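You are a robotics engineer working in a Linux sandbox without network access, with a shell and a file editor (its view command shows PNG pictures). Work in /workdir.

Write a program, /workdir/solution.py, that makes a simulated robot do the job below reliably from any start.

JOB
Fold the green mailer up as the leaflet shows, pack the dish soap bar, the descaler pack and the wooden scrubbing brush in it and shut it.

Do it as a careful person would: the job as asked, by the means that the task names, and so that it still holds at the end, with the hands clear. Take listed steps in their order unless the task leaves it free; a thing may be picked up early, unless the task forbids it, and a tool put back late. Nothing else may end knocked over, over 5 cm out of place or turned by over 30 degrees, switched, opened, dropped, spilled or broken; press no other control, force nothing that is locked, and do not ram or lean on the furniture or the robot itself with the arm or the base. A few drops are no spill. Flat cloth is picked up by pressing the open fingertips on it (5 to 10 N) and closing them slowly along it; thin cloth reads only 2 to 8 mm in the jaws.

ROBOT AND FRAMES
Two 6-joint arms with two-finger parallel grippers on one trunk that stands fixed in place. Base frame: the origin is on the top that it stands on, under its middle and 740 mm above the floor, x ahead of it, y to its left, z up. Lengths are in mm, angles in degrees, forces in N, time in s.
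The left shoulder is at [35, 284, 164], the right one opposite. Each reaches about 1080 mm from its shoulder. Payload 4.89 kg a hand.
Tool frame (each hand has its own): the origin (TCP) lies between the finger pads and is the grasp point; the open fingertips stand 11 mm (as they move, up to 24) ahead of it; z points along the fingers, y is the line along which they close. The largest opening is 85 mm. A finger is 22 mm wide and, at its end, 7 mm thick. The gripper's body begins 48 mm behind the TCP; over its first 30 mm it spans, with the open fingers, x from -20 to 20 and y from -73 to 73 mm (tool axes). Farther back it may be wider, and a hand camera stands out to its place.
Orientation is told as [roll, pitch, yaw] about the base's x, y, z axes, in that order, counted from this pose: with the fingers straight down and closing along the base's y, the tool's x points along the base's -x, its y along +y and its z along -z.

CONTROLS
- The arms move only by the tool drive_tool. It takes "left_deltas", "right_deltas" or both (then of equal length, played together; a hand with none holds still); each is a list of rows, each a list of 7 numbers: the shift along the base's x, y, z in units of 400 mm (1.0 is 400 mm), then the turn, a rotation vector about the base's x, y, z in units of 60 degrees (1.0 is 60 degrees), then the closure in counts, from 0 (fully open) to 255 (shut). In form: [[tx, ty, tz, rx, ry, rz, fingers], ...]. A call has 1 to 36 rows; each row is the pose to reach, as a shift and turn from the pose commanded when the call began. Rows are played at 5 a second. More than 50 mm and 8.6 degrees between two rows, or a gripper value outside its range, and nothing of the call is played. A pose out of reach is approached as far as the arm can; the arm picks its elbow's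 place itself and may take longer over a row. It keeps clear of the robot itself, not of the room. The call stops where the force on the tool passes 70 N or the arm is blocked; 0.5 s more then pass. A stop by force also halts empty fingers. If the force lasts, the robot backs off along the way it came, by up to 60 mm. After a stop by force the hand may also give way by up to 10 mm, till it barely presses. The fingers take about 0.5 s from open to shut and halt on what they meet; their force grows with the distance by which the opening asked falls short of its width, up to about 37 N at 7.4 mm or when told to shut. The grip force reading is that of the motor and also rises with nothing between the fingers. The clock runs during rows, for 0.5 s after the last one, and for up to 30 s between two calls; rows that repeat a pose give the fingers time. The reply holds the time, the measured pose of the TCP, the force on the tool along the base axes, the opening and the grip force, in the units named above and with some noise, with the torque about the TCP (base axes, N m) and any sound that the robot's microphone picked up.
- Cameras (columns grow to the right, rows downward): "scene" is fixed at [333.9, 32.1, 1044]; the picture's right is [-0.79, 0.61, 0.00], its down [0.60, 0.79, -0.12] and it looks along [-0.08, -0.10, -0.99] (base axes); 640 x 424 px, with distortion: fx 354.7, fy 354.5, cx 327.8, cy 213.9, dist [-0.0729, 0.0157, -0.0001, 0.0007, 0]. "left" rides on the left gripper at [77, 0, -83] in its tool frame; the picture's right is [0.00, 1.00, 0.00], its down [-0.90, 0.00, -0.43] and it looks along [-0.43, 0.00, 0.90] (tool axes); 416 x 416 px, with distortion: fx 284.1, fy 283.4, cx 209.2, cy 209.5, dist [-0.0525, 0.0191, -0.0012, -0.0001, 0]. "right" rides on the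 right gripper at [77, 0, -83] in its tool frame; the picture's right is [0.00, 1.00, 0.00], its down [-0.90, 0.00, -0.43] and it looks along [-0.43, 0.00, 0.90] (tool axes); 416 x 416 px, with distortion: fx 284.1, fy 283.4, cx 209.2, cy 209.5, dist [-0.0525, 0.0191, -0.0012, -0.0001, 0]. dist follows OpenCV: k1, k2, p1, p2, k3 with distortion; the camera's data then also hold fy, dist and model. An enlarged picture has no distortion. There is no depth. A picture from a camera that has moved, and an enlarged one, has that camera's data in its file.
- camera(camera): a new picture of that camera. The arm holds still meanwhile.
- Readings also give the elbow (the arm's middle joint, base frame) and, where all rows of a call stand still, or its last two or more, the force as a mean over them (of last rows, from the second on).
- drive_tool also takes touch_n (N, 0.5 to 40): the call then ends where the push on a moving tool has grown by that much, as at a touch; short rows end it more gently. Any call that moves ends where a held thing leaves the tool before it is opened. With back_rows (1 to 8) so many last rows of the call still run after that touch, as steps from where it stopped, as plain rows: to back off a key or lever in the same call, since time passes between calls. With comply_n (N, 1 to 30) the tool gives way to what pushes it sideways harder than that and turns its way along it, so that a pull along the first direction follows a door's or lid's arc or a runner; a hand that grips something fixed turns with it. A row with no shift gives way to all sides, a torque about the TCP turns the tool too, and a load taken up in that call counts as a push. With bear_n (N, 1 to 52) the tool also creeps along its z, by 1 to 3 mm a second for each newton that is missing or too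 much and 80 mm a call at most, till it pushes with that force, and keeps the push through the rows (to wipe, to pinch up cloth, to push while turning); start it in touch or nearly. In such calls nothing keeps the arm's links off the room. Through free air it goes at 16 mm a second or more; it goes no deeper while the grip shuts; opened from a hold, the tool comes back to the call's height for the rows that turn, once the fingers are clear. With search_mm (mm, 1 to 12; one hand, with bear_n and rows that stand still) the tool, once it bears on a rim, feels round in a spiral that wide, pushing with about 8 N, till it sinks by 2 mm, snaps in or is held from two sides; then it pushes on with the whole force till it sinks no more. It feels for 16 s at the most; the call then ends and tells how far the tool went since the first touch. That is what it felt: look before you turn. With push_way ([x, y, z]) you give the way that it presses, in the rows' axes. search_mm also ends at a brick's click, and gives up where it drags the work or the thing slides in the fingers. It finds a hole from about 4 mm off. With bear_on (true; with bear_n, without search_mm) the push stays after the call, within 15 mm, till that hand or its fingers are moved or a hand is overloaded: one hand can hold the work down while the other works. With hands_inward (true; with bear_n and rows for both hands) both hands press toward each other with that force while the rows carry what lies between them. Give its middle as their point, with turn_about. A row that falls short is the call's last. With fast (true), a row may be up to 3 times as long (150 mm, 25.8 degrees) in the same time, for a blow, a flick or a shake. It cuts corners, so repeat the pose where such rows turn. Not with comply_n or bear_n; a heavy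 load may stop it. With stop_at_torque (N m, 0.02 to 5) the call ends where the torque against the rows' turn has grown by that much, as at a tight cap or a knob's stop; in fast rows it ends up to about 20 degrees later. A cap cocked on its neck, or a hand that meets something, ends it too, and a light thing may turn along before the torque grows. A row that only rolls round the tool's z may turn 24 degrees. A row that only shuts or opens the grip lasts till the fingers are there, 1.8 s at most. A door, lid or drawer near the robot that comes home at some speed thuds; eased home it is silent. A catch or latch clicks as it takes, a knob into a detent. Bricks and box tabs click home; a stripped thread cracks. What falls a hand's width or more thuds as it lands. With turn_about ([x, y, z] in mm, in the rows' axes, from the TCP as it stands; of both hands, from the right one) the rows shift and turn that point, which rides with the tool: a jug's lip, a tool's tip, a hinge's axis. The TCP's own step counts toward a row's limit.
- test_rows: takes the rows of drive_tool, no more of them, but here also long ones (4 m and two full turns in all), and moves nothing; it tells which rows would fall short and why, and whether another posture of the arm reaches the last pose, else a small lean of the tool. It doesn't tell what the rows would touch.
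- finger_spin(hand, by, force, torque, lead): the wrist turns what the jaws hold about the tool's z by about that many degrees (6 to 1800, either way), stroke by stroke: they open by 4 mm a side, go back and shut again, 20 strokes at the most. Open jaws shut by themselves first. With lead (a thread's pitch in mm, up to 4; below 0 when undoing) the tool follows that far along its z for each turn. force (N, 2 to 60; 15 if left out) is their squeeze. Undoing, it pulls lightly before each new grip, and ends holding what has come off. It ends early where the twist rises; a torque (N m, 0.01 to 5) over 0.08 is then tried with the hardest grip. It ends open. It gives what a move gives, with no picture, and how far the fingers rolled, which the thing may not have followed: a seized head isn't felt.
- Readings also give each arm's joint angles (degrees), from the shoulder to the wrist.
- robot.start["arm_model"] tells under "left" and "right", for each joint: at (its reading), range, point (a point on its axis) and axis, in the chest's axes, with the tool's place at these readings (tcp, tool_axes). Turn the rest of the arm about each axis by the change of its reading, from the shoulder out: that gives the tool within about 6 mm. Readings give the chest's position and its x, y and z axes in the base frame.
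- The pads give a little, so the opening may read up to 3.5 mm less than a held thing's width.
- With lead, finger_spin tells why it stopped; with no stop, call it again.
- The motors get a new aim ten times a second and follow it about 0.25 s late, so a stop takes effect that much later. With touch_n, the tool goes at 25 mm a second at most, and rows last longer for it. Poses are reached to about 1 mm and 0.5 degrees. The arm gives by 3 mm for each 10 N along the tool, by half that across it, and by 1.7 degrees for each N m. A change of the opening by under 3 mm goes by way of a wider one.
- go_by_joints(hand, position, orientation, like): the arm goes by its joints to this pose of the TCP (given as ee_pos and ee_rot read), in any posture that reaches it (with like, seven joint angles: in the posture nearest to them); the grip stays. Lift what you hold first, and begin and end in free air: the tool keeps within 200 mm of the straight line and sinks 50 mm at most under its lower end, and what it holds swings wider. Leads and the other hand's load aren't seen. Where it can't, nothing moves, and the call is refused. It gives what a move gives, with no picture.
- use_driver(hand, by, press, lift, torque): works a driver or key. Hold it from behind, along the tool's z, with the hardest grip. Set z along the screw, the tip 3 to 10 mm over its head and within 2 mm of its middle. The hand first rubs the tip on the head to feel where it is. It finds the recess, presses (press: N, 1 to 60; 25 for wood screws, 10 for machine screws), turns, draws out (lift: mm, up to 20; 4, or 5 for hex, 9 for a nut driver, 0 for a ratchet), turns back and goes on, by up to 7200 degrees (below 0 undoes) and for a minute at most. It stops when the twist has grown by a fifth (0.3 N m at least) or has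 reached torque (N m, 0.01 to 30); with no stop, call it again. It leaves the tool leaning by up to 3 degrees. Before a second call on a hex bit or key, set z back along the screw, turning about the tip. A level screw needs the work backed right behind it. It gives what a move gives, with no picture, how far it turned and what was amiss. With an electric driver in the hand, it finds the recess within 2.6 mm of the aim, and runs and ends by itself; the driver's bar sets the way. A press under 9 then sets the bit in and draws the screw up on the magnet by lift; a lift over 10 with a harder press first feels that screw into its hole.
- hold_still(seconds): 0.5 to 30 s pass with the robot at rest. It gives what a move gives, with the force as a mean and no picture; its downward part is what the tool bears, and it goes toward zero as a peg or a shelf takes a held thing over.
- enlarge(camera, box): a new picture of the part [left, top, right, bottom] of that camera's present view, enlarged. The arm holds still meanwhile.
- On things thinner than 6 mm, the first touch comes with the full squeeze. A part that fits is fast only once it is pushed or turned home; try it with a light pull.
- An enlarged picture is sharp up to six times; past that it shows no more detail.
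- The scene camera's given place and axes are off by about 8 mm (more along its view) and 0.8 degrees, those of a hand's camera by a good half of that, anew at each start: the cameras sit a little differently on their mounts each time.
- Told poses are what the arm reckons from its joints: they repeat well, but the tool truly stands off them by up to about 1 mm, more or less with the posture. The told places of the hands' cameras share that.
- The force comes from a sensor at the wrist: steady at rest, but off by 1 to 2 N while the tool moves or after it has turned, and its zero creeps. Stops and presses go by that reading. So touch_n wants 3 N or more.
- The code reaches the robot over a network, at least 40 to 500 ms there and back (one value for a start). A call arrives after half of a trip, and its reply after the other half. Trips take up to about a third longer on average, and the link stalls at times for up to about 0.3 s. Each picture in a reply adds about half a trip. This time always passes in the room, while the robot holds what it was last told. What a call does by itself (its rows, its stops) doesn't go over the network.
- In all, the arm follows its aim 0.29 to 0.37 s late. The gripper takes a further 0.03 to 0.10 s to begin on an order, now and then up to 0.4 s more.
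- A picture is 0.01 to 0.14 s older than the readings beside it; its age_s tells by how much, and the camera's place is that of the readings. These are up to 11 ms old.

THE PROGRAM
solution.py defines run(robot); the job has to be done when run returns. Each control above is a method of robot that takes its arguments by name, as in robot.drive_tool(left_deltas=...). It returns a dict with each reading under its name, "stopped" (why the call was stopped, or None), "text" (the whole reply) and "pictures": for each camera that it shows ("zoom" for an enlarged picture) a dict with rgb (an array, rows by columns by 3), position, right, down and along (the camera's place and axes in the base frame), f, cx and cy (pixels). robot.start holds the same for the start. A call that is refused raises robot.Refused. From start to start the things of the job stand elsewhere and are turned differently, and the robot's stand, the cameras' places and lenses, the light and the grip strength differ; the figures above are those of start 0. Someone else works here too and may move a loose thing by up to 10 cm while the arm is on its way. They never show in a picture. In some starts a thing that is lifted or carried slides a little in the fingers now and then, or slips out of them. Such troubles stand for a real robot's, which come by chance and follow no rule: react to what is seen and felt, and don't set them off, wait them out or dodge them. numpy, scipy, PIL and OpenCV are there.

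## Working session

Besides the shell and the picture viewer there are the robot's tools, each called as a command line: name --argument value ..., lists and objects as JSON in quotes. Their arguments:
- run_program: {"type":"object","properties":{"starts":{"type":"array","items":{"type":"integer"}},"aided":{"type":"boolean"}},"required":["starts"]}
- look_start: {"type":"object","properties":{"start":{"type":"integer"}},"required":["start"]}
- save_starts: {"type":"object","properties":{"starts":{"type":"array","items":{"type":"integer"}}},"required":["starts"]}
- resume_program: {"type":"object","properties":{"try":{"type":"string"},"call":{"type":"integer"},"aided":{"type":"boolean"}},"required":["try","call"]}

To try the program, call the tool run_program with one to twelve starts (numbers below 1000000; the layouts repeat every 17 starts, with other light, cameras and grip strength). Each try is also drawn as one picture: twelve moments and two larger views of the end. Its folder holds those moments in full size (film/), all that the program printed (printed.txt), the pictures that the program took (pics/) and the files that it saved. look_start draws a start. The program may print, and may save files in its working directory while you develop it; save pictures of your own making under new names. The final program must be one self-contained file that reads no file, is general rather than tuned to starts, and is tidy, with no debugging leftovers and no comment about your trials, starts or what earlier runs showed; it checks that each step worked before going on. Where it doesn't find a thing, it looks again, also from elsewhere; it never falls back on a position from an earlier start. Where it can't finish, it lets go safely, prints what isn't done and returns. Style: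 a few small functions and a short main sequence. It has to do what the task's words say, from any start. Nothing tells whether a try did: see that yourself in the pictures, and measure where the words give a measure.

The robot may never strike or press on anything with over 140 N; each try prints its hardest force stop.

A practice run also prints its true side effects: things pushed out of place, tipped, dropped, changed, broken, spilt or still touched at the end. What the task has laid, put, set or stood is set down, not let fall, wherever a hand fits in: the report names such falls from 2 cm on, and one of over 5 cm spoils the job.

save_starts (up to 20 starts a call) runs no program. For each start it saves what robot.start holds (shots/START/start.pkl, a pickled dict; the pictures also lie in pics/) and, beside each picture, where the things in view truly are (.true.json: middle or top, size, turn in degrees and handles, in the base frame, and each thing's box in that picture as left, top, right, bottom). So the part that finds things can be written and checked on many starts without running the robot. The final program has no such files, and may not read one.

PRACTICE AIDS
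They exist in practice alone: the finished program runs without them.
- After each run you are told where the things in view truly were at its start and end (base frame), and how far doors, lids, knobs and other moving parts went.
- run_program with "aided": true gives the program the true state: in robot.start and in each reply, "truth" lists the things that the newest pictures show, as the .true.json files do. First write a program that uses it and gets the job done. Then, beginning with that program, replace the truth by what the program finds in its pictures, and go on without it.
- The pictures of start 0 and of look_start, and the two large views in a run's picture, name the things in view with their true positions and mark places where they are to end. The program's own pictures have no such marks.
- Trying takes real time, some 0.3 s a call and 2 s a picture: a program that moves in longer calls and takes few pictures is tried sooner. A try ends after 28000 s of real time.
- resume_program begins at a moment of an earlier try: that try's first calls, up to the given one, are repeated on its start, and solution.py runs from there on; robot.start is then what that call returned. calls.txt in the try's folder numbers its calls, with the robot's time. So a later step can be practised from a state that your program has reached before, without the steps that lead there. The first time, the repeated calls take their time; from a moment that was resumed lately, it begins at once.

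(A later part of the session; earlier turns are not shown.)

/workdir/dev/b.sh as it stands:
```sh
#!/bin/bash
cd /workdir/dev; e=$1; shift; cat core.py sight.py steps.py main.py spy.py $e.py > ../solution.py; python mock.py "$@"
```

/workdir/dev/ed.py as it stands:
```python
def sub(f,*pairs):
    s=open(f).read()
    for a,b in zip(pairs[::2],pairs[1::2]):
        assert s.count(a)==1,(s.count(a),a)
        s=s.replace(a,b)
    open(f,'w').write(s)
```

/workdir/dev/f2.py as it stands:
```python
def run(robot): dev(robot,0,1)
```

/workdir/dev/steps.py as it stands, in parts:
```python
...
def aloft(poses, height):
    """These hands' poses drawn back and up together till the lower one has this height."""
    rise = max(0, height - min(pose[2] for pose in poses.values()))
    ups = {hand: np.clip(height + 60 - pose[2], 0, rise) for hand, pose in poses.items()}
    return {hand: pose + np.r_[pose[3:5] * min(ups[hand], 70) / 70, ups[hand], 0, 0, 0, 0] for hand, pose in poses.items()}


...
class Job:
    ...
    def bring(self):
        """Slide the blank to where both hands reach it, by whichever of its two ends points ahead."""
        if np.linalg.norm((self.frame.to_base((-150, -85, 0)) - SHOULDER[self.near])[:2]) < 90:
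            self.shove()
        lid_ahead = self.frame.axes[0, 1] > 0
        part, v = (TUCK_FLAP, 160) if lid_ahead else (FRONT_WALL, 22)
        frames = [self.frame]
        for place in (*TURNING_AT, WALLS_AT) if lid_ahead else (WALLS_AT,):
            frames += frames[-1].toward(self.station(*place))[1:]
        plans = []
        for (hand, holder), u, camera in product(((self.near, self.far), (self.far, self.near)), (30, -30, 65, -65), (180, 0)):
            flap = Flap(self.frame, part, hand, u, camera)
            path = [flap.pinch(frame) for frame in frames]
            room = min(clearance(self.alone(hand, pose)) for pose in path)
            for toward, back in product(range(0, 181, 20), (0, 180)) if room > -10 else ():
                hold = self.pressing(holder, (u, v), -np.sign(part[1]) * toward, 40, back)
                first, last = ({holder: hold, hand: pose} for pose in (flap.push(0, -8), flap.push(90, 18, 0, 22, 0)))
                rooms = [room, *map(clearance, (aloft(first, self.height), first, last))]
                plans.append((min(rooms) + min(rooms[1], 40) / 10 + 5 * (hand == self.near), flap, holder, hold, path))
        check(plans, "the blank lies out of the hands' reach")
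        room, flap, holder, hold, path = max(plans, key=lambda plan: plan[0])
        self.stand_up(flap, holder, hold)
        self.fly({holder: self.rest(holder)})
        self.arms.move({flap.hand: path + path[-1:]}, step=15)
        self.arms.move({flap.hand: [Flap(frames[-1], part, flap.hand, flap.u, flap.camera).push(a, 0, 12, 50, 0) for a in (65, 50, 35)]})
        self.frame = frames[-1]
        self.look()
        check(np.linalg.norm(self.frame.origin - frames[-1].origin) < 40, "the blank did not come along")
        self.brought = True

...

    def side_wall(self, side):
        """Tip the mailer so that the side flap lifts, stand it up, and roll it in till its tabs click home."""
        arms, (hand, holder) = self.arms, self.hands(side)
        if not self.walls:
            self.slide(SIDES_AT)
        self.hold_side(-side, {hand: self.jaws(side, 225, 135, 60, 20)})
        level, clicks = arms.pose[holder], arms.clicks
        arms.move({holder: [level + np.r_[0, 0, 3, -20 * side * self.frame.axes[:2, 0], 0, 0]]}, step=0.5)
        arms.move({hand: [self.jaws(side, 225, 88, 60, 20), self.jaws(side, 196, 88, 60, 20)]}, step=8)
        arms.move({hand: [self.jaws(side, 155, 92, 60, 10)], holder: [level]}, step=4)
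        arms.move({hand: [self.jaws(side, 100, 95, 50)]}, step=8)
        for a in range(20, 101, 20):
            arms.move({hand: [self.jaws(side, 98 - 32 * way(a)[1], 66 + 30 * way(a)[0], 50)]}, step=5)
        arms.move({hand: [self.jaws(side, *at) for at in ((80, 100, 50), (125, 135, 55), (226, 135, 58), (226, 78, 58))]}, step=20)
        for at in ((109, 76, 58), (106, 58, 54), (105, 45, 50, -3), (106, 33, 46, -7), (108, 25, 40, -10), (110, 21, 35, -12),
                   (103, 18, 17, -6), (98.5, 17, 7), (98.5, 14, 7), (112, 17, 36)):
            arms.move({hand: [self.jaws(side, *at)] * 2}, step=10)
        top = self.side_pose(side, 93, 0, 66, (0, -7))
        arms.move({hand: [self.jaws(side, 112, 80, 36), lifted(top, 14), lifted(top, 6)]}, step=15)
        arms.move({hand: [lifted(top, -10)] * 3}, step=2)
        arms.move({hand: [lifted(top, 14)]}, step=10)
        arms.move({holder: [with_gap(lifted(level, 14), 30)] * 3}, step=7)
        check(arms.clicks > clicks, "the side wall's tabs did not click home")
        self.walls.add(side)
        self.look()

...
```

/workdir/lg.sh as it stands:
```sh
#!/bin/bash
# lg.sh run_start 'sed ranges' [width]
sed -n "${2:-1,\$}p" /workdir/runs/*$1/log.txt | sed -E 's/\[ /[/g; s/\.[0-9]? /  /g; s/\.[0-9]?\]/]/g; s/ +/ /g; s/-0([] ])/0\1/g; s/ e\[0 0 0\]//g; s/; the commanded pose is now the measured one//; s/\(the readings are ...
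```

```bash
cd /workdir/dev; python - <<'E'
from ed import sub
sub('steps.py','(aloft(first, self.height), first, last))]','(aloft(first, self.height), first, last, {**last, **aloft({holder: hold}, self.height)}))]')
E
./b.sh f2 dev/m0.pkl dev/m1.pkl dev/m2.pkl $(seq 0 16) | tr '\n' ' '; cat core.py sight.py steps.py main.py spy.py f2.py | sed 's/^        self.stand_up(flap, holder, hold)$/        print(round(room),flap.hand,flap.u,flap.camera,hold); self.stand_up(flap, holder, hold)/' > ../solution.py; python mock.py dev/m0.pkl dev/m1.pkl dev/m2.pkl; ./b.sh f1
```

```text
dev/m0.pkl t=58 {} dev/m1.pkl t=81 {} dev/m2.pkl t=57 {} 0 t=58 {} 1 t=56 {} 2 t=66 {} 3 t=56 {} 4 t=83 {} 5 t=54 {} 6 t=57 {} 7 t=56 {} 8 t=55 {} 9 t=58 {} 10 t=53 {} 11 t=58 {} 12 t=53 {} 13 t=53 {} 14 t=56 {} 15 t=66 {} 16 t=55 {} 17 right 30 180 [  70.7 -137.7   10.1   12.4   38.    72.     0. ]
dev/m0.pkl t=58 {}
18 right 30 180 [  67.7 -141.8   10.1   15.    37.1   68.     0. ]
dev/m1.pkl t=81 {}
17 right 30 180 [  73.9 -133.7   10.1    9.7   38.8   76.     0. ]
dev/m2.pkl t=57 {}
```

run_program --starts '[4,1,3,5,6,7,8,9,15]' --aided true

```text
start 4: the program ran to its end; ended at 804 s after 285 calls; force stops 0; side effects: none; picture: runs/030_start4/film.png
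truly, at the start (base frame, mm): green mailer middle [96.0, -198.0, 2.0], turned 57.0 degrees; dish soap bar middle [207.0, 333.0, 18.0], turned -165.0 degrees; green mailer inside top [92.0, -195.0, 3.0], turned 57.0 degrees; descaler pack middle [237.0, 191.0, 18.0], turned -170.0 degrees; wooden scrubbing brush middle [222.0, 262.0, 19.0], turned -171.0 degrees
truly, at the end (base frame, mm): green mailer left wall top middle [241.0, -187.0, 64.0], turned to 92.6 degrees (shut 90.0, open 0.0); green mailer right wall top middle [278.0, 0.0, 64.0], turned to 92.3 degrees (shut 90.0, open 0.0); green mailer left lid wing middle [243.0, -176.0, 39.0], turned to 95.2 degrees (shut 90.0, open 0.0); green mailer left outer wall middle [241.0, -190.0, 33.0], turned to 89.6 degrees (shut 90.0, open 0.0); green mailer left inner wall middle [242.0, -183.0, 33.0], turned to 86.8 degrees (shut 90.0, open 0.0); green mailer front wall middle [318.0, -105.0, 33.0], turned to 89.1 degrees (shut 90.0, open 0.0); green mailer tuck flap middle [315.0, -104.0, 32.0], turned to 88.8 degrees (shut 90.0, open 0.0); bread board middle [219.0, 243.0, 5.0], turned -169.0 degrees; green mailer right outer wall middle [279.0, 3.0, 33.0], turned to 89.6 degrees (shut 90.0, open 0.0); green mailer right inner wall middle [278.0, -4.0, 33.0], turned to 87.1 degrees (shut 90.0, open 0.0); green mailer right lid wing middle [276.0, -10.0, 39.0], turned to 94.9 degrees (shut 90.0, open 0.0); green mailer lid middle [260.0, -93.0, 62.0], turned to 90.8 degrees (shut 90.0, open 0.0); green mailer back wall middle [203.0, -82.0, 33.0], turned to 91.2 degrees (shut 90.0, open 0.0)
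truly, parts that move: green mailer right outer wall turns from 90 (shut) to 0 (open) degrees: -0 at the start, -0.2 to 90.4 on the way, 89.6 at the end; green mailer right back ear turns from 90 (shut) to 0 (open) degrees: 0 at the start, -6.5 to 158.3 on the way, 89.5 at the end; green mailer right wall top turns from 90 (shut) to 0 (open) degrees: 0 at the start, 0 to 95.2 on the way, 92.3 at the end; green mailer right inner wall turns from 90 (shut) to 0 (open) degrees: 0 at the start, 0 to 110.2 on the way, 87.1 at the end; green mailer back wall turns from 90 (shut) to 0 (open) degrees: -0 at the start, -0.1 to 138.9 on the way, 91.2 at the end; green mailer right front ear turns from 90 (shut) to 0 (open) degrees: -0 at the start, -21 to 160.1 on the way, 89.5 at the end; green mailer front wall turns from 90 (shut) to 0 (open) degrees: 0 at the start, 0 to 144 on the way, 89.1 at the end; green mailer lid turns from 90 (shut) to 0 (open) degrees: -0 at the start, -8.8 to 90.8 on the way, 90.8 at the end
Trying again: the lid does not stay shut.

start 1: the program ran to its end; ended at 684 s after 245 calls; force stops 0; side effects: none; picture: runs/030_start1/film.png
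truly, at the start (base frame, mm): green mailer middle [309.0, -147.0, 2.0], turned 57.0 degrees; dish soap bar middle [213.0, 258.0, 18.0], turned -134.0 degrees; green mailer inside top [306.0, -145.0, 3.0], turned 57.0 degrees; descaler pack middle [312.0, 153.0, 18.0], turned -139.0 degrees; wooden scrubbing brush middle [262.0, 206.0, 19.0], turned -140.0 degrees; green mailer right front ear middle [449.0, -93.0, 2.0], turned to -0.0 degrees (shut 90.0, open 0.0); green mailer front wall middle [385.0, -196.0, 2.0], turned to 0.0 degrees (shut 90.0, open 0.0); green mailer right outer wall middle [379.0, -37.0, 2.0], turned to -0.0 degrees (shut 90.0, open 0.0); green mailer right wall top middle [398.0, -8.0, 2.0], turned to 0.0 degrees (shut 90.0, open 0.0); green mailer right inner wall middle [416.0, 21.0, 2.0], turned to 0.0 degrees (shut 90.0, open 0.0); green mailer left front ear middle [319.0, -297.0, 2.0], turned to -0.0 degrees (shut 90.0, open 0.0); green mailer right back ear middle [299.0, 3.0, 2.0], turned to 0.0 degrees (shut 90.0, open 0.0); green mailer left outer wall middle [239.0, -256.0, 2.0], turned to -0.0 degrees (shut 90.0, open 0.0); green mailer back wall middle [233.0, -98.0, 2.0], turned to -0.0 degrees (shut 90.0, open 0.0); green mailer left wall top middle [220.0, -286.0, 2.0], turned to 0.0 degrees (shut 90.0, open 0.0)
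truly, at the end (base frame, mm): green mailer middle [231.0, -95.0, 2.0], turned 89.0 degrees; green mailer left wall top middle [229.0, -191.0, 64.0], turned to 93.1 degrees (shut 90.0, open 0.0); green mailer left front ear middle [262.0, -191.0, 32.0], turned to 89.5 degrees (shut 90.0, open 0.0); bread board middle [246.0, 221.0, 5.0], turned -137.0 degrees; green mailer left outer wall middle [229.0, -194.0, 33.0], turned to 89.6 degrees (shut 90.0, open 0.0); green mailer left lid wing middle [228.0, -180.0, 39.0], turned to 95.1 degrees (shut 90.0, open 0.0); green mailer left inner wall middle [229.0, -187.0, 33.0], turned to 86.2 degrees (shut 90.0, open 0.0); green mailer right wall top middle [233.0, 0.0, 65.0], turned to 90.7 degrees (shut 90.0, open 0.0); green mailer front wall middle [291.0, -97.0, 33.0], turned to 88.4 degrees (shut 90.0, open 0.0); green mailer tuck flap middle [287.0, -97.0, 32.0], turned to 88.4 degrees (shut 90.0, open 0.0); green mailer right outer wall middle [233.0, 3.0, 33.0], turned to 89.6 degrees (shut 90.0, open 0.0); green mailer lid middle [231.0, -95.0, 62.0], turned to 91.2 degrees (shut 90.0, open 0.0); green mailer right inner wall middle [233.0, -4.0, 33.0], turned to 88.7 degrees (shut 90.0, open 0.0); green mailer right lid wing middle [232.0, -10.0, 39.0], turned to 93.4 degrees (shut 90.0, open 0.0); green mailer back wall middle [173.0, -94.0, 33.0], turned to 91.1 degrees (shut 90.0, open 0.0)
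truly, parts that move: green mailer right front ear turns from 90 (shut) to 0 (open) degrees: -0 at the start, -15.8 to 160.9 on the way, 89.5 at the end; green mailer front wall turns from 90 (shut) to 0 (open) degrees: 0 at the start, 0 to 142.1 on the way, 88.4 at the end; green mailer right outer wall turns from 90 (shut) to 0 (open) degrees: -0 at the start, -0.2 to 90.4 on the way, 89.6 at the end; green mailer right wall top turns from 90 (shut) to 0 (open) degrees: 0 at the start, 0 to 97.9 on the way, 90.7 at the end; green mailer right inner wall turns from 90 (shut) to 0 (open) degrees: 0 at the start, 0 to 110.7 on the way, 88.7 at the end; green mailer left front ear turns from 90 (shut) to 0 (open) degrees: -0 at the start, -15.8 to 163.1 on the way, 89.5 at the end; green mailer right back ear turns from 90 (shut) to 0 (open) degrees: 0 at the start, -6.4 to 157.3 on the way, 89.5 at the end; green mailer left outer wall turns from 90 (shut) to 0 (open) degrees: -0 at the start, -0 to 90.4 on the way, 89.6 at the end

start 3: the program ran to its end; ended at 729 s after 248 calls; force stops 0; side effects: none; picture: runs/030_start3/film.png
truly, at the start (base frame, mm): green mailer middle [292.0, -204.0, 2.0], turned 115.0 degrees; dish soap bar middle [118.0, 185.0, 18.0], turned -49.0 degrees; green mailer inside top [288.0, -206.0, 3.0], turned 115.0 degrees; descaler pack middle [231.0, 274.0, 18.0], turned -54.0 degrees; wooden scrubbing brush middle [174.0, 230.0, 19.0], turned -55.0 degrees; green mailer left front ear middle [423.0, -278.0, 2.0], turned to -0.0 degrees (shut 90.0, open 0.0); green mailer front wall middle [374.0, -167.0, 2.0], turned to 0.0 degrees (shut 90.0, open 0.0); green mailer left outer wall middle [346.0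, -323.0, 2.0], turned to -0.0 degrees (shut 90.0, open 0.0); green mailer left wall top middle [360.0, -354.0, 2.0], turned to 0.0 degrees (shut 90.0, open 0.0); green mailer left inner wall middle [375.0, -386.0, 2.0], turned to 0.0 degrees (shut 90.0, open 0.0); green mailer right front ear middle [323.0, -57.0, 2.0], turned to -0.0 degrees (shut 90.0, open 0.0); green mailer left back ear middle [261.0, -352.0, 2.0], turned to 0.0 degrees (shut 90.0, open 0.0); bread board middle [174.0, 230.0, 5.0], turned -52.0 degrees
truly, at the end (base frame, mm): green mailer left wall top middle [229.0, -190.0, 64.0], turned to 93.2 degrees (shut 90.0, open 0.0); green mailer left outer wall middle [229.0, -194.0, 33.0], turned to 89.6 degrees (shut 90.0, open 0.0); green mailer left lid wing middle [228.0, -180.0, 39.0], turned to 95.3 degrees (shut 90.0, open 0.0); green mailer left inner wall middle [229.0, -187.0, 33.0], turned to 86.2 degrees (shut 90.0, open 0.0); green mailer right wall top middle [231.0, 0.0, 64.0], turned to 91.6 degrees (shut 90.0, open 0.0); green mailer front wall middle [289.0, -96.0, 33.0], turned to 88.7 degrees (shut 90.0, open 0.0); green mailer tuck flap middle [286.0, -96.0, 32.0], turned to 88.5 degrees (shut 90.0, open 0.0); green mailer lid middle [230.0, -95.0, 62.0], turned to 91.1 degrees (shut 90.0, open 0.0); green mailer right outer wall middle [231.0, 3.0, 33.0], turned to 89.6 degrees (shut 90.0, open 0.0); green mailer right lid wing middle [230.0, -9.0, 39.0], turned to 92.9 degrees (shut 90.0, open 0.0); green mailer right inner wall middle [231.0, -4.0, 33.0], turned to 87.7 degrees (shut 90.0, open 0.0); bread board middle [159.0, 219.0, 5.0], turned -50.0 degrees; green mailer back wall middle [171.0, -95.0, 33.0], turned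 to 91.2 degrees (shut 90.0, open 0.0)
truly, parts that move: green mailer left front ear turns from 90 (shut) to 0 (open) degrees: -0 at the start, -16.7 to 164.3 on the way, 89.5 at the end; green mailer front wall turns from 90 (shut) to 0 (open) degrees: 0 at the start, 0 to 142.4 on the way, 88.7 at the end; green mailer left outer wall turns from 90 (shut) to 0 (open) degrees: -0 at the start, -0 to 90.5 on the way, 89.6 at the end; green mailer left wall top turns from 90 (shut) to 0 (open) degrees: 0 at the start, 0 to 99 on the way, 93.2 at the end; green mailer left inner wall turns from 90 (shut) to 0 (open) degrees: 0 at the start, 0 to 107.4 on the way, 86.2 at the end; green mailer right front ear turns from 90 (shut) to 0 (open) degrees: -0 at the start, -16.7 to 160.5 on the way, 89.5 at the end; green mailer left back ear turns from 90 (shut) to 0 (open) degrees: 0 at the start, -1.1 to 156.7 on the way, 89.5 at the end; green mailer back wall turns from 90 (shut) to 0 (open) degrees: -0 at the start, -0.1 to 138.8 on the way, 91.2 at the end

start 5: the program ran to its end; ended at 664 s after 244 calls; force stops 0; side effects: none; picture: runs/030_start5/film.png
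truly, at the start (base frame, mm): green mailer middle [240.0, -248.0, 2.0], turned 99.0 degrees; dish soap bar middle [277.0, 278.0, 18.0], turned 177.0 degrees; green mailer inside top [236.0, -249.0, 3.0], turned 99.0 degrees; descaler pack middle [263.0, 135.0, 18.0], turned 172.0 degrees; wooden scrubbing brush middle [270.0, 206.0, 19.0], turned 171.0 degrees; green mailer left front ear middle [348.0, -353.0, 2.0], turned to -0.0 degrees (shut 90.0, open 0.0); green mailer front wall middle [329.0, -234.0, 2.0], turned to 0.0 degrees (shut 90.0, open 0.0); bread board middle [270.0, 206.0, 5.0], turned 174.0 degrees
truly, at the end (base frame, mm): green mailer middle [231.0, -93.0, 2.0], turned 89.0 degrees; bread board middle [271.0, 216.0, 5.0], turned 173.0 degrees; green mailer left wall top middle [229.0, -188.0, 64.0], turned to 92.8 degrees (shut 90.0, open 0.0); green mailer left outer wall middle [229.0, -192.0, 33.0], turned to 89.6 degrees (shut 90.0, open 0.0); green mailer left lid wing middle [228.0, -178.0, 39.0], turned to 94.9 degrees (shut 90.0, open 0.0); green mailer left inner wall middle [229.0, -185.0, 33.0], turned to 86.5 degrees (shut 90.0, open 0.0); green mailer right wall top middle [233.0, 2.0, 64.0], turned to 92.3 degrees (shut 90.0, open 0.0); green mailer front wall middle [291.0, -95.0, 33.0], turned to 88.8 degrees (shut 90.0, open 0.0); green mailer tuck flap middle [287.0, -94.0, 32.0], turned to 87.7 degrees (shut 90.0, open 0.0); green mailer right outer wall middle [233.0, 5.0, 33.0], turned to 89.6 degrees (shut 90.0, open 0.0); green mailer lid middle [230.0, -93.0, 62.0], turned to 91.8 degrees (shut 90.0, open 0.0); green mailer right inner wall middle [233.0, -2.0, 33.0], turned to 87.1 degrees (shut 90.0, open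 0.0); green mailer right lid wing middle [232.0, -8.0, 39.0], turned to 94.9 degrees (shut 90.0, open 0.0); green mailer back wall middle [172.0, -92.0, 33.0], turned to 90.3 degrees (shut 90.0, open 0.0)
truly, parts that move: green mailer left front ear turns from 90 (shut) to 0 (open) degrees: -0 at the start, -22.9 to 159.1 on the way, 89.5 at the end; green mailer front wall turns from 90 (shut) to 0 (open) degrees: 0 at the start, 0 to 144.7 on the way, 88.8 at the end; green mailer left outer wall turns from 90 (shut) to 0 (open) degrees: -0 at the start, -0 to 90.4 on the way, 89.6 at the end; green mailer left wall top turns from 90 (shut) to 0 (open) degrees: 0 at the start, 0 to 95.5 on the way, 92.8 at the end; green mailer left inner wall turns from 90 (shut) to 0 (open) degrees: 0 at the start, 0 to 110 on the way, 86.5 at the end; green mailer back wall turns from 90 (shut) to 0 (open) degrees: -0 at the start, -0.1 to 138.8 on the way, 90.3 at the end; green mailer right front ear turns from 90 (shut) to 0 (open) degrees: -0 at the start, -22.9 to 158.8 on the way, 89.5 at the end; green mailer lid turns from 90 (shut) to 0 (open) degrees: -0 at the start, -8.4 to 91.8 on the way, 91.8 at the end

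start 6: the program ran to its end; ended at 373 s after 112 calls; force stops 0; side effects: none; picture: runs/030_start6/film.png
truly, at the start (base frame, mm): green mailer middle [179.0, -128.0, 2.0], turned 124.0 degrees; dish soap bar middle [348.0, 272.0, 18.0], turned 87.0 degrees; green mailer inside top [176.0, -130.0, 3.0], turned 124.0 degrees; descaler pack middle [205.0, 287.0, 18.0], turned 82.0 degrees; wooden scrubbing brush middle [277.0, 280.0, 19.0], turned 81.0 degrees; green mailer left front ear middle [321.0, -179.0, 2.0], turned to -0.0 degrees (shut 90.0, open 0.0); green mailer front wall middle [254.0, -78.0, 2.0], turned to 0.0 degrees (shut 90.0, open 0.0); green mailer left wall top middle [271.0, -265.0, 2.0], turned to 0.0 degrees (shut 90.0, open 0.0); green mailer left inner wall middle [290.0, -293.0, 2.0], turned to 0.0 degrees (shut 90.0, open 0.0); green mailer left outer wall middle [252.0, -236.0, 2.0], turned to -0.0 degrees (shut 90.0, open 0.0)
truly, at the end (base frame, mm): green mailer middle [262.0, -170.0, 2.0], turned 123.0 degrees; dish soap bar middle [348.0, 272.0, 18.0], turned 87.0 degrees; green mailer inside top [259.0, -172.0, 3.0], turned 123.0 degrees; descaler pack middle [205.0, 287.0, 18.0], turned 82.0 degrees; wooden scrubbing brush middle [277.0, 280.0, 19.0], turned 81.0 degrees; green mailer tuck flap middle [196.0, -213.0, 206.0], turned to 3.5 degrees (shut 90.0, open 0.0); green mailer left lid wing middle [261.0, -302.0, 122.0], turned to 1.0 degrees (shut 90.0, open 0.0); green mailer left wall top middle [336.0, -285.0, 54.0], turned to 50.8 degrees (shut 90.0, open 0.0); green mailer left inner wall middle [320.0, -259.0, 67.0], turned to 60.6 degrees (shut 90.0, open 0.0); green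 mailer lid middle [200.0, -210.0, 121.0], turned to 3.9 degrees (shut 90.0, open 0.0); green mailer left front ear middle [344.0, -232.0, 34.0], turned to 84.8 degrees (shut 90.0, open 0.0); green mailer left outer wall middle [326.0, -269.0, 26.0], turned to 51.5 degrees (shut 90.0, open 0.0); green mailer right lid wing middle [141.0, -117.0, 122.0], turned to 0.5 degrees (shut 90.0, open 0.0); green mailer left back ear middle [283.0, -272.0, 35.0], turned to 84.6 degrees (shut 90.0, open 0.0); green mailer front wall middle [313.0, -136.0, 33.0], turned to 85.6 degrees (shut 90.0, open 0.0); green mailer right front ear middle [238.0, -68.0, 34.0], turned to 82.6 degrees (shut 90.0, open 0.0)
truly, parts that move: green mailer left front ear turns from 90 (shut) to 0 (open) degrees: -0 at the start, -21.2 to 161.5 on the way, 84.8 at the end; green mailer front wall turns from 90 (shut) to 0 (open) degrees: 0 at the start, 0 to 144 on the way, 85.6 at the end; green mailer left wall top turns from 90 (shut) to 0 (open) degrees: 0 at the start, 0 to 99.1 on the way, 50.8 at the end; green mailer left inner wall turns from 90 (shut) to 0 (open) degrees: 0 at the start, 0 to 109.9 on the way, 60.6 at the end; green mailer left outer wall turns from 90 (shut) to 0 (open) degrees: -0 at the start, -0 to 90.5 on the way, 51.5 at the end; green mailer back wall turns from 90 (shut) to 0 (open) degrees: -0 at the start, -0.1 to 139.2 on the way, 81.3 at the end; green mailer right outer wall turns from 90 (shut) to 0 (open) degrees: -0 at the start, -0.2 to 18.8 on the way, 3.7 at the end; green mailer right back ear turns from 90 (shut) to 0 (open) degrees: 0 at the start, -6.8 to 161 on the way, 82.5 at the end
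Trying again: the side wall's tabs did not click home.
not done: roll in the near side wall the mailer was lost from sight

start 7: the program ran to its end; ended at 342 s after 111 calls; force stops 0; side effects: none; picture: runs/030_start7/film.png
truly, at the start (base frame, mm): green mailer middle [278.0, -245.0, 2.0], turned 114.0 degrees; dish soap bar middle [312.0, 215.0, 18.0], turned 50.0 degrees; green mailer inside top [275.0, -246.0, 3.0], turned 114.0 degrees; descaler pack middle [207.0, 314.0, 18.0], turned 45.0 degrees; wooden scrubbing brush middle [260.0, 264.0, 19.0], turned 44.0 degrees; green mailer left front ear middle [409.0, -319.0, 2.0], turned to -0.0 degrees (shut 90.0, open 0.0); green mailer front wall middle [361.0, -208.0, 2.0], turned to 0.0 degrees (shut 90.0, open 0.0); green mailer right front ear middle [310.0, -98.0, 2.0], turned to -0.0 degrees (shut 90.0, open 0.0); green mailer left outer wall middle [331.0, -364.0, 2.0], turned to -0.0 degrees (shut 90.0, open 0.0)
truly, at the end (base frame, mm): green mailer middle [256.0, -163.0, 2.0], turned 122.0 degrees; dish soap bar middle [312.0, 215.0, 18.0], turned 50.0 degrees; green mailer inside top [252.0, -165.0, 3.0], turned 122.0 degrees; descaler pack middle [207.0, 314.0, 18.0], turned 45.0 degrees; wooden scrubbing brush middle [260.0, 264.0, 19.0], turned 44.0 degrees; green mailer tuck flap middle [189.0, -205.0, 206.0], turned to 2.2 degrees (shut 90.0, open 0.0); green mailer left lid wing middle [253.0, -295.0, 122.0], turned to 0.2 degrees (shut 90.0, open 0.0); green mailer left wall top middle [329.0, -278.0, 54.0], turned to 51.4 degrees (shut 90.0, open 0.0); green mailer left inner wall middle [313.0, -253.0, 67.0], turned to 59.1 degrees (shut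 90.0, open 0.0); green mailer lid middle [194.0, -202.0, 121.0], turned to 4.1 degrees (shut 90.0, open 0.0); green mailer left front ear middle [337.0, -226.0, 34.0], turned to 84.8 degrees (shut 90.0, open 0.0); green mailer right lid wing middle [135.0, -108.0, 122.0], turned to 0.5 degrees (shut 90.0, open 0.0); green mailer left outer wall middle [319.0, -262.0, 26.0], turned to 51.4 degrees (shut 90.0, open 0.0); green mailer left back ear middle [276.0, -266.0, 35.0], turned to 82.9 degrees (shut 90.0, open 0.0); green mailer front wall middle [308.0, -130.0, 33.0], turned to 85.6 degrees (shut 90.0, open 0.0); green mailer right front ear middle [233.0, -60.0, 34.0], turned to 81.7 degrees (shut 90.0, open 0.0)
truly, parts that move: green mailer left front ear turns from 90 (shut) to 0 (open) degrees: -0 at the start, -21.3 to 162.9 on the way, 84.8 at the end; green mailer front wall turns from 90 (shut) to 0 (open) degrees: 0 at the start, 0 to 144.1 on the way, 85.6 at the end; green mailer right front ear turns from 90 (shut) to 0 (open) degrees: -0 at the start, -21.3 to 158.3 on the way, 81.7 at the end; green mailer left outer wall turns from 90 (shut) to 0 (open) degrees: -0 at the start, -0 to 90.4 on the way, 51.4 at the end; green mailer left wall top turns from 90 (shut) to 0 (open) degrees: 0 at the start, 0 to 99 on the way, 51.4 at the end; green mailer left inner wall turns from 90 (shut) to 0 (open) degrees: 0 at the start, 0 to 109.2 on the way, 59.1 at the end; green mailer left back ear turns from 90 (shut) to 0 (open) degrees: 0 at the start, -1.2 to 158.9 on the way, 82.9 at the end; green mailer back wall turns from 90 (shut) to 0 (open) degrees: -0 at the start, -0.1 to 139.1 on the way, 81.3 at the end
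Trying again: the side wall's tabs did not click home.
not done: roll in the near side wall the mailer was lost from sight

start 8: the program ran to its end; ended at 154 s after 57 calls; force stops 0; side effects: parcel is still touched; parcel front is still touched; picture: runs/030_start8/film.png
truly, at the start (base frame, mm): green mailer middle [274.0, -239.0, 2.0], turned 70.0 degrees; dish soap bar middle [282.0, 239.0, 18.0], turned 142.0 degrees; green mailer inside top [270.0, -237.0, 3.0], turned 70.0 degrees; descaler pack middle [188.0, 131.0, 18.0], turned 137.0 degrees; wooden scrubbing brush middle [235.0, 185.0, 19.0], turned 136.0 degrees; green mailer front wall middle [358.0, -270.0, 2.0], turned to 0.0 degrees (shut 90.0, open 0.0); green mailer right front ear middle [400.0, -156.0, 2.0], turned to -0.0 degrees (shut 90.0, open 0.0); green mailer left front ear middle [315.0, -383.0, 2.0], turned to -0.0 degrees (shut 90.0, open 0.0)
truly, at the end (base frame, mm): green mailer middle [276.0, -240.0, 2.0], turned 69.0 degrees; dish soap bar middle [282.0, 239.0, 18.0], turned 142.0 degrees; green mailer inside top [272.0, -239.0, 3.0], turned 69.0 degrees; descaler pack middle [188.0, 131.0, 18.0], turned 137.0 degrees; wooden scrubbing brush middle [235.0, 185.0, 19.0], turned 136.0 degrees; green mailer right front ear middle [402.0, -158.0, 2.0], turned to 0.0 degrees (shut 90.0, open 0.0); green mailer front wall middle [360.0, -272.0, 2.0], turned to -0.0 degrees (shut 90.0, open 0.0); green mailer right outer wall middle [321.0, -119.0, 2.0], turned to 0.0 degrees (shut 90.0, open 0.0); green mailer right back ear middle [235.0, -95.0, 2.0], turned to 0.0 degrees (shut 90.0, open 0.0); green mailer back wall middle [191.0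, -208.0, 2.0], turned to 0.0 degrees (shut 90.0, open 0.0); green mailer right wall top middle [334.0, -86.0, 2.0], turned to -0.0 degrees (shut 90.0, open 0.0); green mailer right inner wall middle [346.0, -54.0, 2.0], turned to -0.0 degrees (shut 90.0, open 0.0); green mailer right lid wing middle [146.0, -74.0, 2.0], turned to 0.0 degrees (shut 90.0, open 0.0); green mailer lid middle [108.0, -177.0, 2.0], turned to 0.0 degrees (shut 90.0, open 0.0); green mailer left front ear middle [317.0, -385.0, 2.0], turned to -0.0 degrees (shut 90.0, open 0.0); green mailer left back ear middle [150.0, -322.0, 2.0], turned to 0.0 degrees (shut 90.0, open 0.0)
truly, parts that move: green mailer front wall turns from 90 (shut) to 0 (open) degrees: 0 at the start, -0.1 to 0.2 on the way, -0 at the end; green mailer right front ear turns from 90 (shut) to 0 (open) degrees: -0 at the start, -0 to -0 on the way, 0 at the end; green mailer left front ear turns from 90 (shut) to 0 (open) degrees: -0 at the start, -0 to -0 on the way, -0 at the end; green mailer left outer wall turns from 90 (shut) to 0 (open) degrees: -0 at the start, -0 to -0 on the way, 0 at the end; green mailer left wall top turns from 90 (shut) to 0 (open) degrees: 0 at the start, 0 to 0 on the way, -0 at the end; green mailer right outer wall turns from 90 (shut) to 0 (open) degrees: -0 at the start, -0 to -0 on the way, 0 at the end; green mailer back wall turns from 90 (shut) to 0 (open) degrees: -0 at the start, -0 to -0 on the way, 0 at the end; green mailer left back ear turns from 90 (shut) to 0 (open) degrees: 0 at the start, 0 to 0 on the way, 0 at the end
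Trying again: the flap's edge was not felt.
Trying again: the flap's edge was not felt.
Trying again: the flap's edge was not felt.
not done: bring it within reach the flap's edge was not felt

start 9: the program ran to its end; ended at 709 s after 247 calls; force stops 0; side effects: none; picture: runs/030_start9/film.png
truly, at the start (base frame, mm): green mailer middle [177.0, -123.0, 2.0], turned 128.0 degrees; dish soap bar middle [208.0, 160.0, 18.0], turned -53.0 degrees; descaler pack middle [328.0, 240.0, 18.0], turned -58.0 degrees; wooden scrubbing brush middle [268.0, 200.0, 19.0], turned -59.0 degrees; green mailer left front ear middle [322.0, -165.0, 2.0], turned to -0.0 degrees (shut 90.0, open 0.0); green mailer front wall middle [249.0, -68.0, 2.0], turned to 0.0 degrees (shut 90.0, open 0.0); green mailer left inner wall middle [299.0, -281.0, 2.0], turned to 0.0 degrees (shut 90.0, open 0.0); green mailer left wall top middle [278.0, -254.0, 2.0], turned to 0.0 degrees (shut 90.0, open 0.0); green mailer left outer wall middle [256.0, -226.0, 2.0], turned to -0.0 degrees (shut 90.0, open 0.0)
truly, at the end (base frame, mm): bread board middle [277.0, 206.0, 5.0], turned -56.0 degrees; green mailer left wall top middle [228.0, -190.0, 64.0], turned to 93.1 degrees (shut 90.0, open 0.0); green mailer left outer wall middle [228.0, -193.0, 33.0], turned to 89.6 degrees (shut 90.0, open 0.0); green mailer left lid wing middle [228.0, -179.0, 39.0], turned to 95.5 degrees (shut 90.0, open 0.0); green mailer left inner wall middle [228.0, -186.0, 33.0], turned to 86.3 degrees (shut 90.0, open 0.0); green mailer right wall top middle [233.0, 1.0, 64.0], turned to 93.2 degrees (shut 90.0, open 0.0); green mailer front wall middle [290.0, -96.0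, 33.0], turned to 88.4 degrees (shut 90.0, open 0.0); green mailer tuck flap middle [287.0, -96.0, 32.0], turned to 88.5 degrees (shut 90.0, open 0.0); green mailer right outer wall middle [233.0, 4.0, 33.0], turned to 89.6 degrees (shut 90.0, open 0.0); green mailer lid middle [230.0, -94.0, 62.0], turned to 91.1 degrees (shut 90.0, open 0.0); green mailer right inner wall middle [233.0, -3.0, 33.0], turned to 86.2 degrees (shut 90.0, open 0.0); green mailer right lid wing middle [233.0, -10.0, 39.0], turned to 95.4 degrees (shut 90.0, open 0.0); green mailer back wall middle [172.0, -93.0, 33.0], turned to 91.2 degrees (shut 90.0, open 0.0)
truly, parts that move: green mailer left front ear turns from 90 (shut) to 0 (open) degrees: -0 at the start, -21.4 to 161.2 on the way, 89.5 at the end; green mailer front wall turns from 90 (shut) to 0 (open) degrees: 0 at the start, 0 to 144.1 on the way, 88.4 at the end; green mailer left inner wall turns from 90 (shut) to 0 (open) degrees: 0 at the start, 0 to 108.2 on the way, 86.3 at the end; green mailer left wall top turns from 90 (shut) to 0 (open) degrees: 0 at the start, 0 to 98 on the way, 93.1 at the end; green mailer left outer wall turns from 90 (shut) to 0 (open) degrees: -0 at the start, -0 to 90.4 on the way, 89.6 at the end; green mailer back wall turns from 90 (shut) to 0 (open) degrees: -0 at the start, -0.1 to 140 on the way, 91.2 at the end; green mailer left back ear turns from 90 (shut) to 0 (open) degrees: 0 at the start, -1 to 161.3 on the way, 89.5 at the end; green mailer right front ear turns from 90 (shut) to 0 (open) degrees: -0 at the start, -21.4 to 159.4 on the way, 89.5 at the end

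start 15: the program ran to its end; ended at 338 s after 111 calls; force stops 0; side effects: none; picture: runs/030_start15/film.png
truly, at the start (base frame, mm): green mailer middle [146.0, 243.0, 2.0], turned -110.0 degrees; dish soap bar middle [98.0, -180.0, 18.0], turned -133.0 degrees; green mailer inside top [150.0, 242.0, 3.0], turned -110.0 degrees; descaler pack middle [197.0, -285.0, 18.0], turned -138.0 degrees; wooden scrubbing brush middle [148.0, -233.0, 19.0], turned -139.0 degrees; mailer leaflet middle [551.0, -4.0, 133.0], turned -87.0 degrees; green mailer tuck flap middle [395.0, 153.0, 2.0], turned to -0.0 degrees (shut 90.0, open 0.0); green mailer left lid wing middle [353.0, 285.0, 2.0], turned to 0.0 degrees (shut 90.0, open 0.0)
truly, at the end (base frame, mm): green mailer middle [256.0, 162.0, 2.0], turned 58.0 degrees; dish soap bar middle [98.0, -180.0, 18.0], turned -133.0 degrees; green mailer inside top [253.0, 164.0, 3.0], turned 58.0 degrees; descaler pack middle [197.0, -285.0, 18.0], turned -138.0 degrees; wooden scrubbing brush middle [148.0, -233.0, 19.0], turned -139.0 degrees; green mailer tuck flap middle [190.0, 204.0, 206.0], turned to 3.2 degrees (shut 90.0, open 0.0); green mailer right lid wing middle [253.0, 294.0, 122.0], turned to 0.3 degrees (shut 90.0, open 0.0); green mailer right inner wall middle [313.0, 252.0, 68.0], turned to 58.7 degrees (shut 90.0, open 0.0); green mailer lid middle [194.0, 201.0, 121.0], turned to 4.0 degrees (shut 90.0, open 0.0); green mailer right front ear middle [338.0, 225.0, 34.0], turned to 84.5 degrees (shut 90.0, open 0.0); green mailer left lid wing middle [135.0, 108.0, 122.0], turned to 0.5 degrees (shut 90.0, open 0.0); green mailer right outer wall middle [320.0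, 262.0, 26.0], turned to 51.4 degrees (shut 90.0, open 0.0); green mailer right back ear middle [277.0, 265.0, 35.0], turned to 82.3 degrees (shut 90.0, open 0.0); green mailer front wall middle [308.0, 129.0, 33.0], turned to 85.2 degrees (shut 90.0, open 0.0); green mailer left front ear middle [234.0, 60.0, 34.0], turned to 82.3 degrees (shut 90.0, open 0.0); green mailer back wall middle [202.0, 196.0, 33.0], turned to 81.2 degrees (shut 90.0, open 0.0)
truly, parts that move: green mailer tuck flap turns from 90 (shut) to 0 (open) degrees: -0 at the start, -28.6 to 91.2 on the way, 3.2 at the end; green mailer left lid wing turns from 90 (shut) to 0 (open) degrees: 0 at the start, 0 to 0.6 on the way, 0.5 at the end; green mailer left back ear turns from 90 (shut) to 0 (open) degrees: 0 at the start, -6.8 to 158.2 on the way, 81.9 at the end; green mailer lid turns from 90 (shut) to 0 (open) degrees: -0 at the start, -0 to 16.5 on the way, 4 at the end; green mailer back wall turns from 90 (shut) to 0 (open) degrees: -0 at the start, -0.1 to 139.2 on the way, 81.2 at the end; green mailer left inner wall turns from 90 (shut) to 0 (open) degrees: 0 at the start, 0 to 0 on the way, -0 at the end; green mailer left outer wall turns from 90 (shut) to 0 (open) degrees: -0 at the start, -0.2 to 19.5 on the way, 3.7 at the end; green mailer right back ear turns from 90 (shut) to 0 (open) degrees: 0 at the start, -1.3 to 159 on the way, 82.3 at the end
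Trying again: the side wall's tabs did not click home.
not done: roll in the near side wall the mailer was lost from sight
```

```bash
cd /workdir; python sum.py 030_
```

```text
030_start1 6#103 see mailer [-0.4, 4.6, 0.3] ; 7#132 see mailer [0.7, 4.7, 0.2] ; 10#162 board[254,215,5],-136,0 ; 11#178 board[246,221,5],-137,0 ; END [-55 4 12] [55 1 12] [-1 0 13] 91.2 88.4 95.1 93.4
030_start3 6#105 see mailer [0.6, 3.5, 0.8] ; 7#133 see mailer [0.4, 4.5, 0.6] ; 12#197 board[159,219,5],-50,0 ; END [-54 3 12] [54 -3 12] [ 0 -1 13] 91.1 88.5 95.3 92.9
030_start4 7#143 see mailer [-1.9, 3.7, -0.8] ; 10#173 board[223,255,5],-168,0 ; 11#189 board[223,248,5],-169,0 ; 12#206 board[219,243,5],-169,0 ; 14#250 FAIL the lid does not stay shut ; END [-56 5 12] [56 3 12] [ 0 2 13] 90.8 88.8 95.2 94.9
030_start5 8#142 see mailer [-0.9, -3.3, -0.2] ; 11#177 board[271,205,5],174,0 ; 11#187 see bar [1.1, 3.8, 3.1] ; 12#194 board[271,216,5],173,0 ; END [-56 6 12] [53 2 12] [-2 3 13] 91.8 87.7 94.9 94.9
030_start6 6#103 FAIL the side wall's tabs did not click home ; 6#108 see mailer [-5.4, -1.2, -0.1] ; 6#110 see mailer [-5.0, -0.7, -0.1] ; 6#112 see mailer [-5.4, -1.3, -0.1]
030_start7 6#102 FAIL the side wall's tabs did not click home ; 6#107 see mailer [-5.8, -0.7, 0.9] ; 6#109 see mailer [-4.9, -0.3, 1.0] ; 6#111 see mailer [-5.9, -0.4, 1.0]
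030_start8 1#12 FAIL the flap's edge was not felt ; 1#27 FAIL the flap's edge was not felt ; 1#42 FAIL the flap's edge was not felt ; 1#57 FAIL the flap's edge was not felt
030_start9 11#179 board[276,206,5],-56,0 ; END [-51 5 12] [50 0 12] [-2 1 13] 91.1 88.5 95.5 95.4
030_start15 6#102 FAIL the side wall's tabs did not click home ; 6#105 leaflet[562,-5,133],-89,0 ; 6#107 see mailer [-7.0, 0.0, -0.1] ; 6#109 see mailer [-5.5, 0.9, -0.1] ; 6#111 see mailer [-6.7, 0.8, -0.2]
```

```bash
cd /workdir; ./lg.sh 030_start8 '10,15p;30,34'; for s in 6 7 15 9; do echo $s; ./lg.sh 030_start$s '/^#88 /,/^#10[12] /' | sed -E 's/side_wall //; s/\[.stopped.*left the tool.\]/LEFT/'; done; ./lg.sh 030_start15 '/^#103 /,/^#106 /'; grep -h "SEE" runs/030_start8/log.txt; for s in 6 7 15 9; do grep -A8 "== 6" runs/030_start$s/log.txt | grep SEE; done
```

```text
== 1 bring it within reach @7
#8 fly<hold_down L g0 F[3 6 2] R g50 F[1 -3 -4] |
#9 hold_down<stand_up L e[0 0 14 ] g0 F[7 10 33] R g50 F[1 -3 -4 ] |
#10 stand_up<bring L F[6 10 33] R e[0 -1 2 ] g50 F[1 -7 0] |
#11 stand_up<bring L F[6 10 33] R e[0 -1 2 ] g50 F[1 -7 0] |
#12 stand_up<bring L F[6 10 33] R e[0 -1 2] g50 F[0 -6 0] |
#25 stand_up<bring L F[7 10 33 ] R e[0 -1 1] g51 F[2 -6 0] |
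#26 stand_up<bring L F[7 10 33] R e[0 -1 1] g51 F[2 -7 0] |
#27 stand_up<bring L F[7 10 33] R e[0 -1 1] g50 F[2 -6 0] |
 FAIL the flap's edge was not felt
#28 let_go L g20 F[3 5 1] R F[2 -5 0] |
6
#88 L F[1 0 20] R g58 F[-1 -2 0] | LIW6 LOW90 LWT75
#89 L F[1 -1 21] R e[0 0 1] g54 F[0 -1 1] | LIW10 LOW88 LWT91
#90 L F[1 0 21] R e[0 0 1] g50 F[0 -1 2] | LFE92 LIW23 LWT96
#91 L F[1 0 22] R e[0 0 1] g46 F[-1 0 4] | LIW37 LOW90 LWT99
#92 L F[0 0 -3] R e[0 0 3] g43 F[0 -1 1 ] | LIW49 LEFT
#93 L e[-1 0 10] g2 F[3 -1 22] R e[0 0 1] g39 F[-4 -1 4] | LIW53
#94 L F[0 0 -3] R e[0 0 1] g35 F[0 -1 0] | LIW60 LEFT
#95 L e[-1 0 10] g2 F[6 0 22] R e[0 0 1] g35 F[0 0 2] |
#96 L F[4 -2 22] R e[-1 0 1] g20 F[-4 0 6] | LBE92 LIW98 LWT73
#97 L F[3 -1 22] R e[-2 0 2] g11 F[-7 -1 5] | LBE90 LIW109 LWT69
#98 L F[4 -1 22] R e[-2 -1 5] g10 F[-6 1 14] |
#99 L F[3 -2 21] R g35 F[0 0 0] | LFE89 LIW88 LWT73
#100 L F[4 -2 23] R g0 F[0 -1 0] | LBE85 LFE85 LIW59 LOW52 LWT57
#101 L F[3 -1 22] R e[0 0 10] g0 F[3 7 32] | LIW75 LWT44
7
#88 L F[3 -1 26] R e[0 0 0 ] g58 F[-2 -1 -1] | LIW6 LOW90 LWT76
#89 L F[3 -1 26] R g54 F[-2 -1 0] | LIW10 LOW88 LWT91
#90 L F[3 -1 26] R e[0 0 1] g50 F[-1 -3 0] | LIW24 LWT95
#91 L F[3 -1 26] R e[0 0 1] g46 F[-3 -1 1] | LFE93 LIW37 LOW90 LWT99
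#92 L F[3 -1 26] R e[0 0 1] g39 F[-5 -2 1] | LIW53
#93 L F[2 0 1] R e[0 -1 2] g38 F[0 -1 -1] | LIW58 LEFT
#94 L e[-1 -1 10] g2 F[6 -1 26] R e[0 0 1] g35 F[-2 -2 4] | LIW60
#95 L F[6 -1 26] R e[-1 0 2 ] g20 F[-5 0 4] | LIW98 LWT73
#96 L F[6 -1 27] R e[-1 -1 2] g11 F[-7 -3 2] | LFE90 LIW109 LWT69
#97 L F[6 -1 27] R e[-1 0 5] g11 F[-7 -1 11] |
#98 L F[7 -1 26] R g36 F[-1 -1 -1] | LIW88 LWT72
#99 L F[6 -1 28] R e[0 0 0 ] g0 F[-2 -1 0] | LBE85 LFE85 LIW59 LOW52 LWT57
#100 L F[5 -1 26] R e[0 0 10] g0 F[0 8 31] | LIW74 LWT46
#101 L F[5 -1 25] R g0 F[-1 -1 -1] | LIW59 LWT51
15
#88 L g57 F[3 8 3] R F[-1 -2 30] | mailer[258,163,2],57,0 RBE90 RIW6 ROW90 RWT76
#89 L g54 F[3 9 4] R F[-1 -3 33] | RIW12 ROW88 RWT90
#90 L g50 F[4 10 5 ] R F[0 -3 33] | RIW24 RWT96
#91 L g46 F[2 8 6] R F[-1 -2 31] | RIW38 ROW90 RWT98
#92 L e[0 0 1] g41 F[1 8 5] R F[0 -3 33] | RIW52
#93 L e[0 0 1] g36 F[2 9 4] R F[0 -4 7] | RIW61 LEFT
#94 L e[0 0 1 ] g35 F[3 9 5] R e[-2 -1 9] g3 F[-1 -7 32] |
#95 L e[-1 0 1] g20 F[0 12 9] R F[-1 -8 31] | RIW97 RWT73
#96 L e[-2 0 2] g10 F[-4 8 8] R F[0 -7 32] | RIW110 RWT69
#97 L e[-2 0 5] g10 F[-2 12 17] R F[0 -7 33] |
#98 L e[0 0 0 ] g36 F[4 9 2] R F[-1 -7 31] | RFE89 RIW88 RWT73
#99 L g0 F[3 10 2] R F[0 -7 31] | RBE84 RFE85 RIW59 ROW52 RWT57
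#100 L e[0 0 10] g0 F[7 20 34] R F[-1 -6 32] | RIW74 RWT44
#101 L g0 F[4 9 1] R F[0 -8 33] | RIW59 RWT51
9
#88 L F[0 -2 19] R g58 F[-1 7 1] | LIW2 LOW50 LWT44
#89 L F[-1 -2 19] R g58 F[-2 8 1] | LIW7 LOW90 LWT74
#90 L F[-1 -2 20] R g54 F[-1 8 2] | LIW14 LWT87
#91 L F[-1 -2 20] R g50 F[-2 7 3] | LIW29 LWT91
#92 L F[-1 -1 20] R g46 F[-1 8 2] | LIW44 LWT94
#93 L F[0 -3 -2] R e[-1 0 4] g40 F[0 8 2] | LIW56 LEFT
#94 L e[-1 -1 9] g3 F[0 -4 20] R g40 F[0 8 3] |
#95 L F[0 -4 20] R e[0 0 1] g34 F[1 8 7] | LIW61 LWT98
#96 L F[0 -4 19] R e[0 0 2] g20 F[-3 10 8] | LIW97 LWT73
#97 L F[0 -4 19] R e[-2 0 1] g9 F[-7 8 6] | LIW108
#98 L F[0 -5 20] R e[-1 0 3] g9 F[-7 10 11] | LIW100 LWT80 ['heard: click, click']
#99 L F[0 -4 17] R g35 F[-2 8 0] |
#100 L F[0 -5 18] R g0 F[-1 8 0] |
#101 L F[0 -5 20] R e[0 0 9] g0 F[0 17 31] | LIW86 LWT95
#103 let_go L g20 F[4 9 2] R F[-1 -4 5] | BW81
#104 let_go L F[4 9 2] R g50 F[-1 -4 5] |
#105 fly<let_go L g50 F[0 0 0 ] R g50 F[0 0 0] | leaflet[562,-5,133],-89,0
#106 fly<view L g50 F[0 0 0 ] R g82 F[1 1 -2 ] |
  SEE mailer 0,118 [ 273,4 -237,9] 159,6 err [-0,8 -1, ] -0,4 [0,63, 1,74, 1,78, -0,23, 0,09, -0,16]
  SEE mailer 0,116 [ 274,3 -238,4] 159,7 err [-0,3 -0,9] -0,3 [0,91, 2,01, 1,68, -0,2, 0,1, -0,22]
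  SEE mailer 0,124 [ 274,8 -238,9] 159,6 err [-0,1 -0,2] 0,6 [0,88, 1,9, 1,7, -0,22, 0,09, -0,24]
  SEE mailer 0,122 [ 275,3 -239,2] 159,6 err [-0,5 -1, ] 0,6 [0,93, 1,87, 1,68, -0,22, 0,1, -0,24]
  SEE mailer 0,139 [ 254,  -160,2] 212,8 err [-0,3 -0,9] -0,2 
  SEE mailer 0,134 [ 254,5 -160,1] 213,8 err [-1,  0,] 0,8 
  SEE mailer 0,148 [256,5 159,1] 146,7 err [-1,3  1,5] -0,3 
  SEE mailer 0,140 [ 253,9 -159,5] 213,2 err [-1,  -0,7] 0,2 
```

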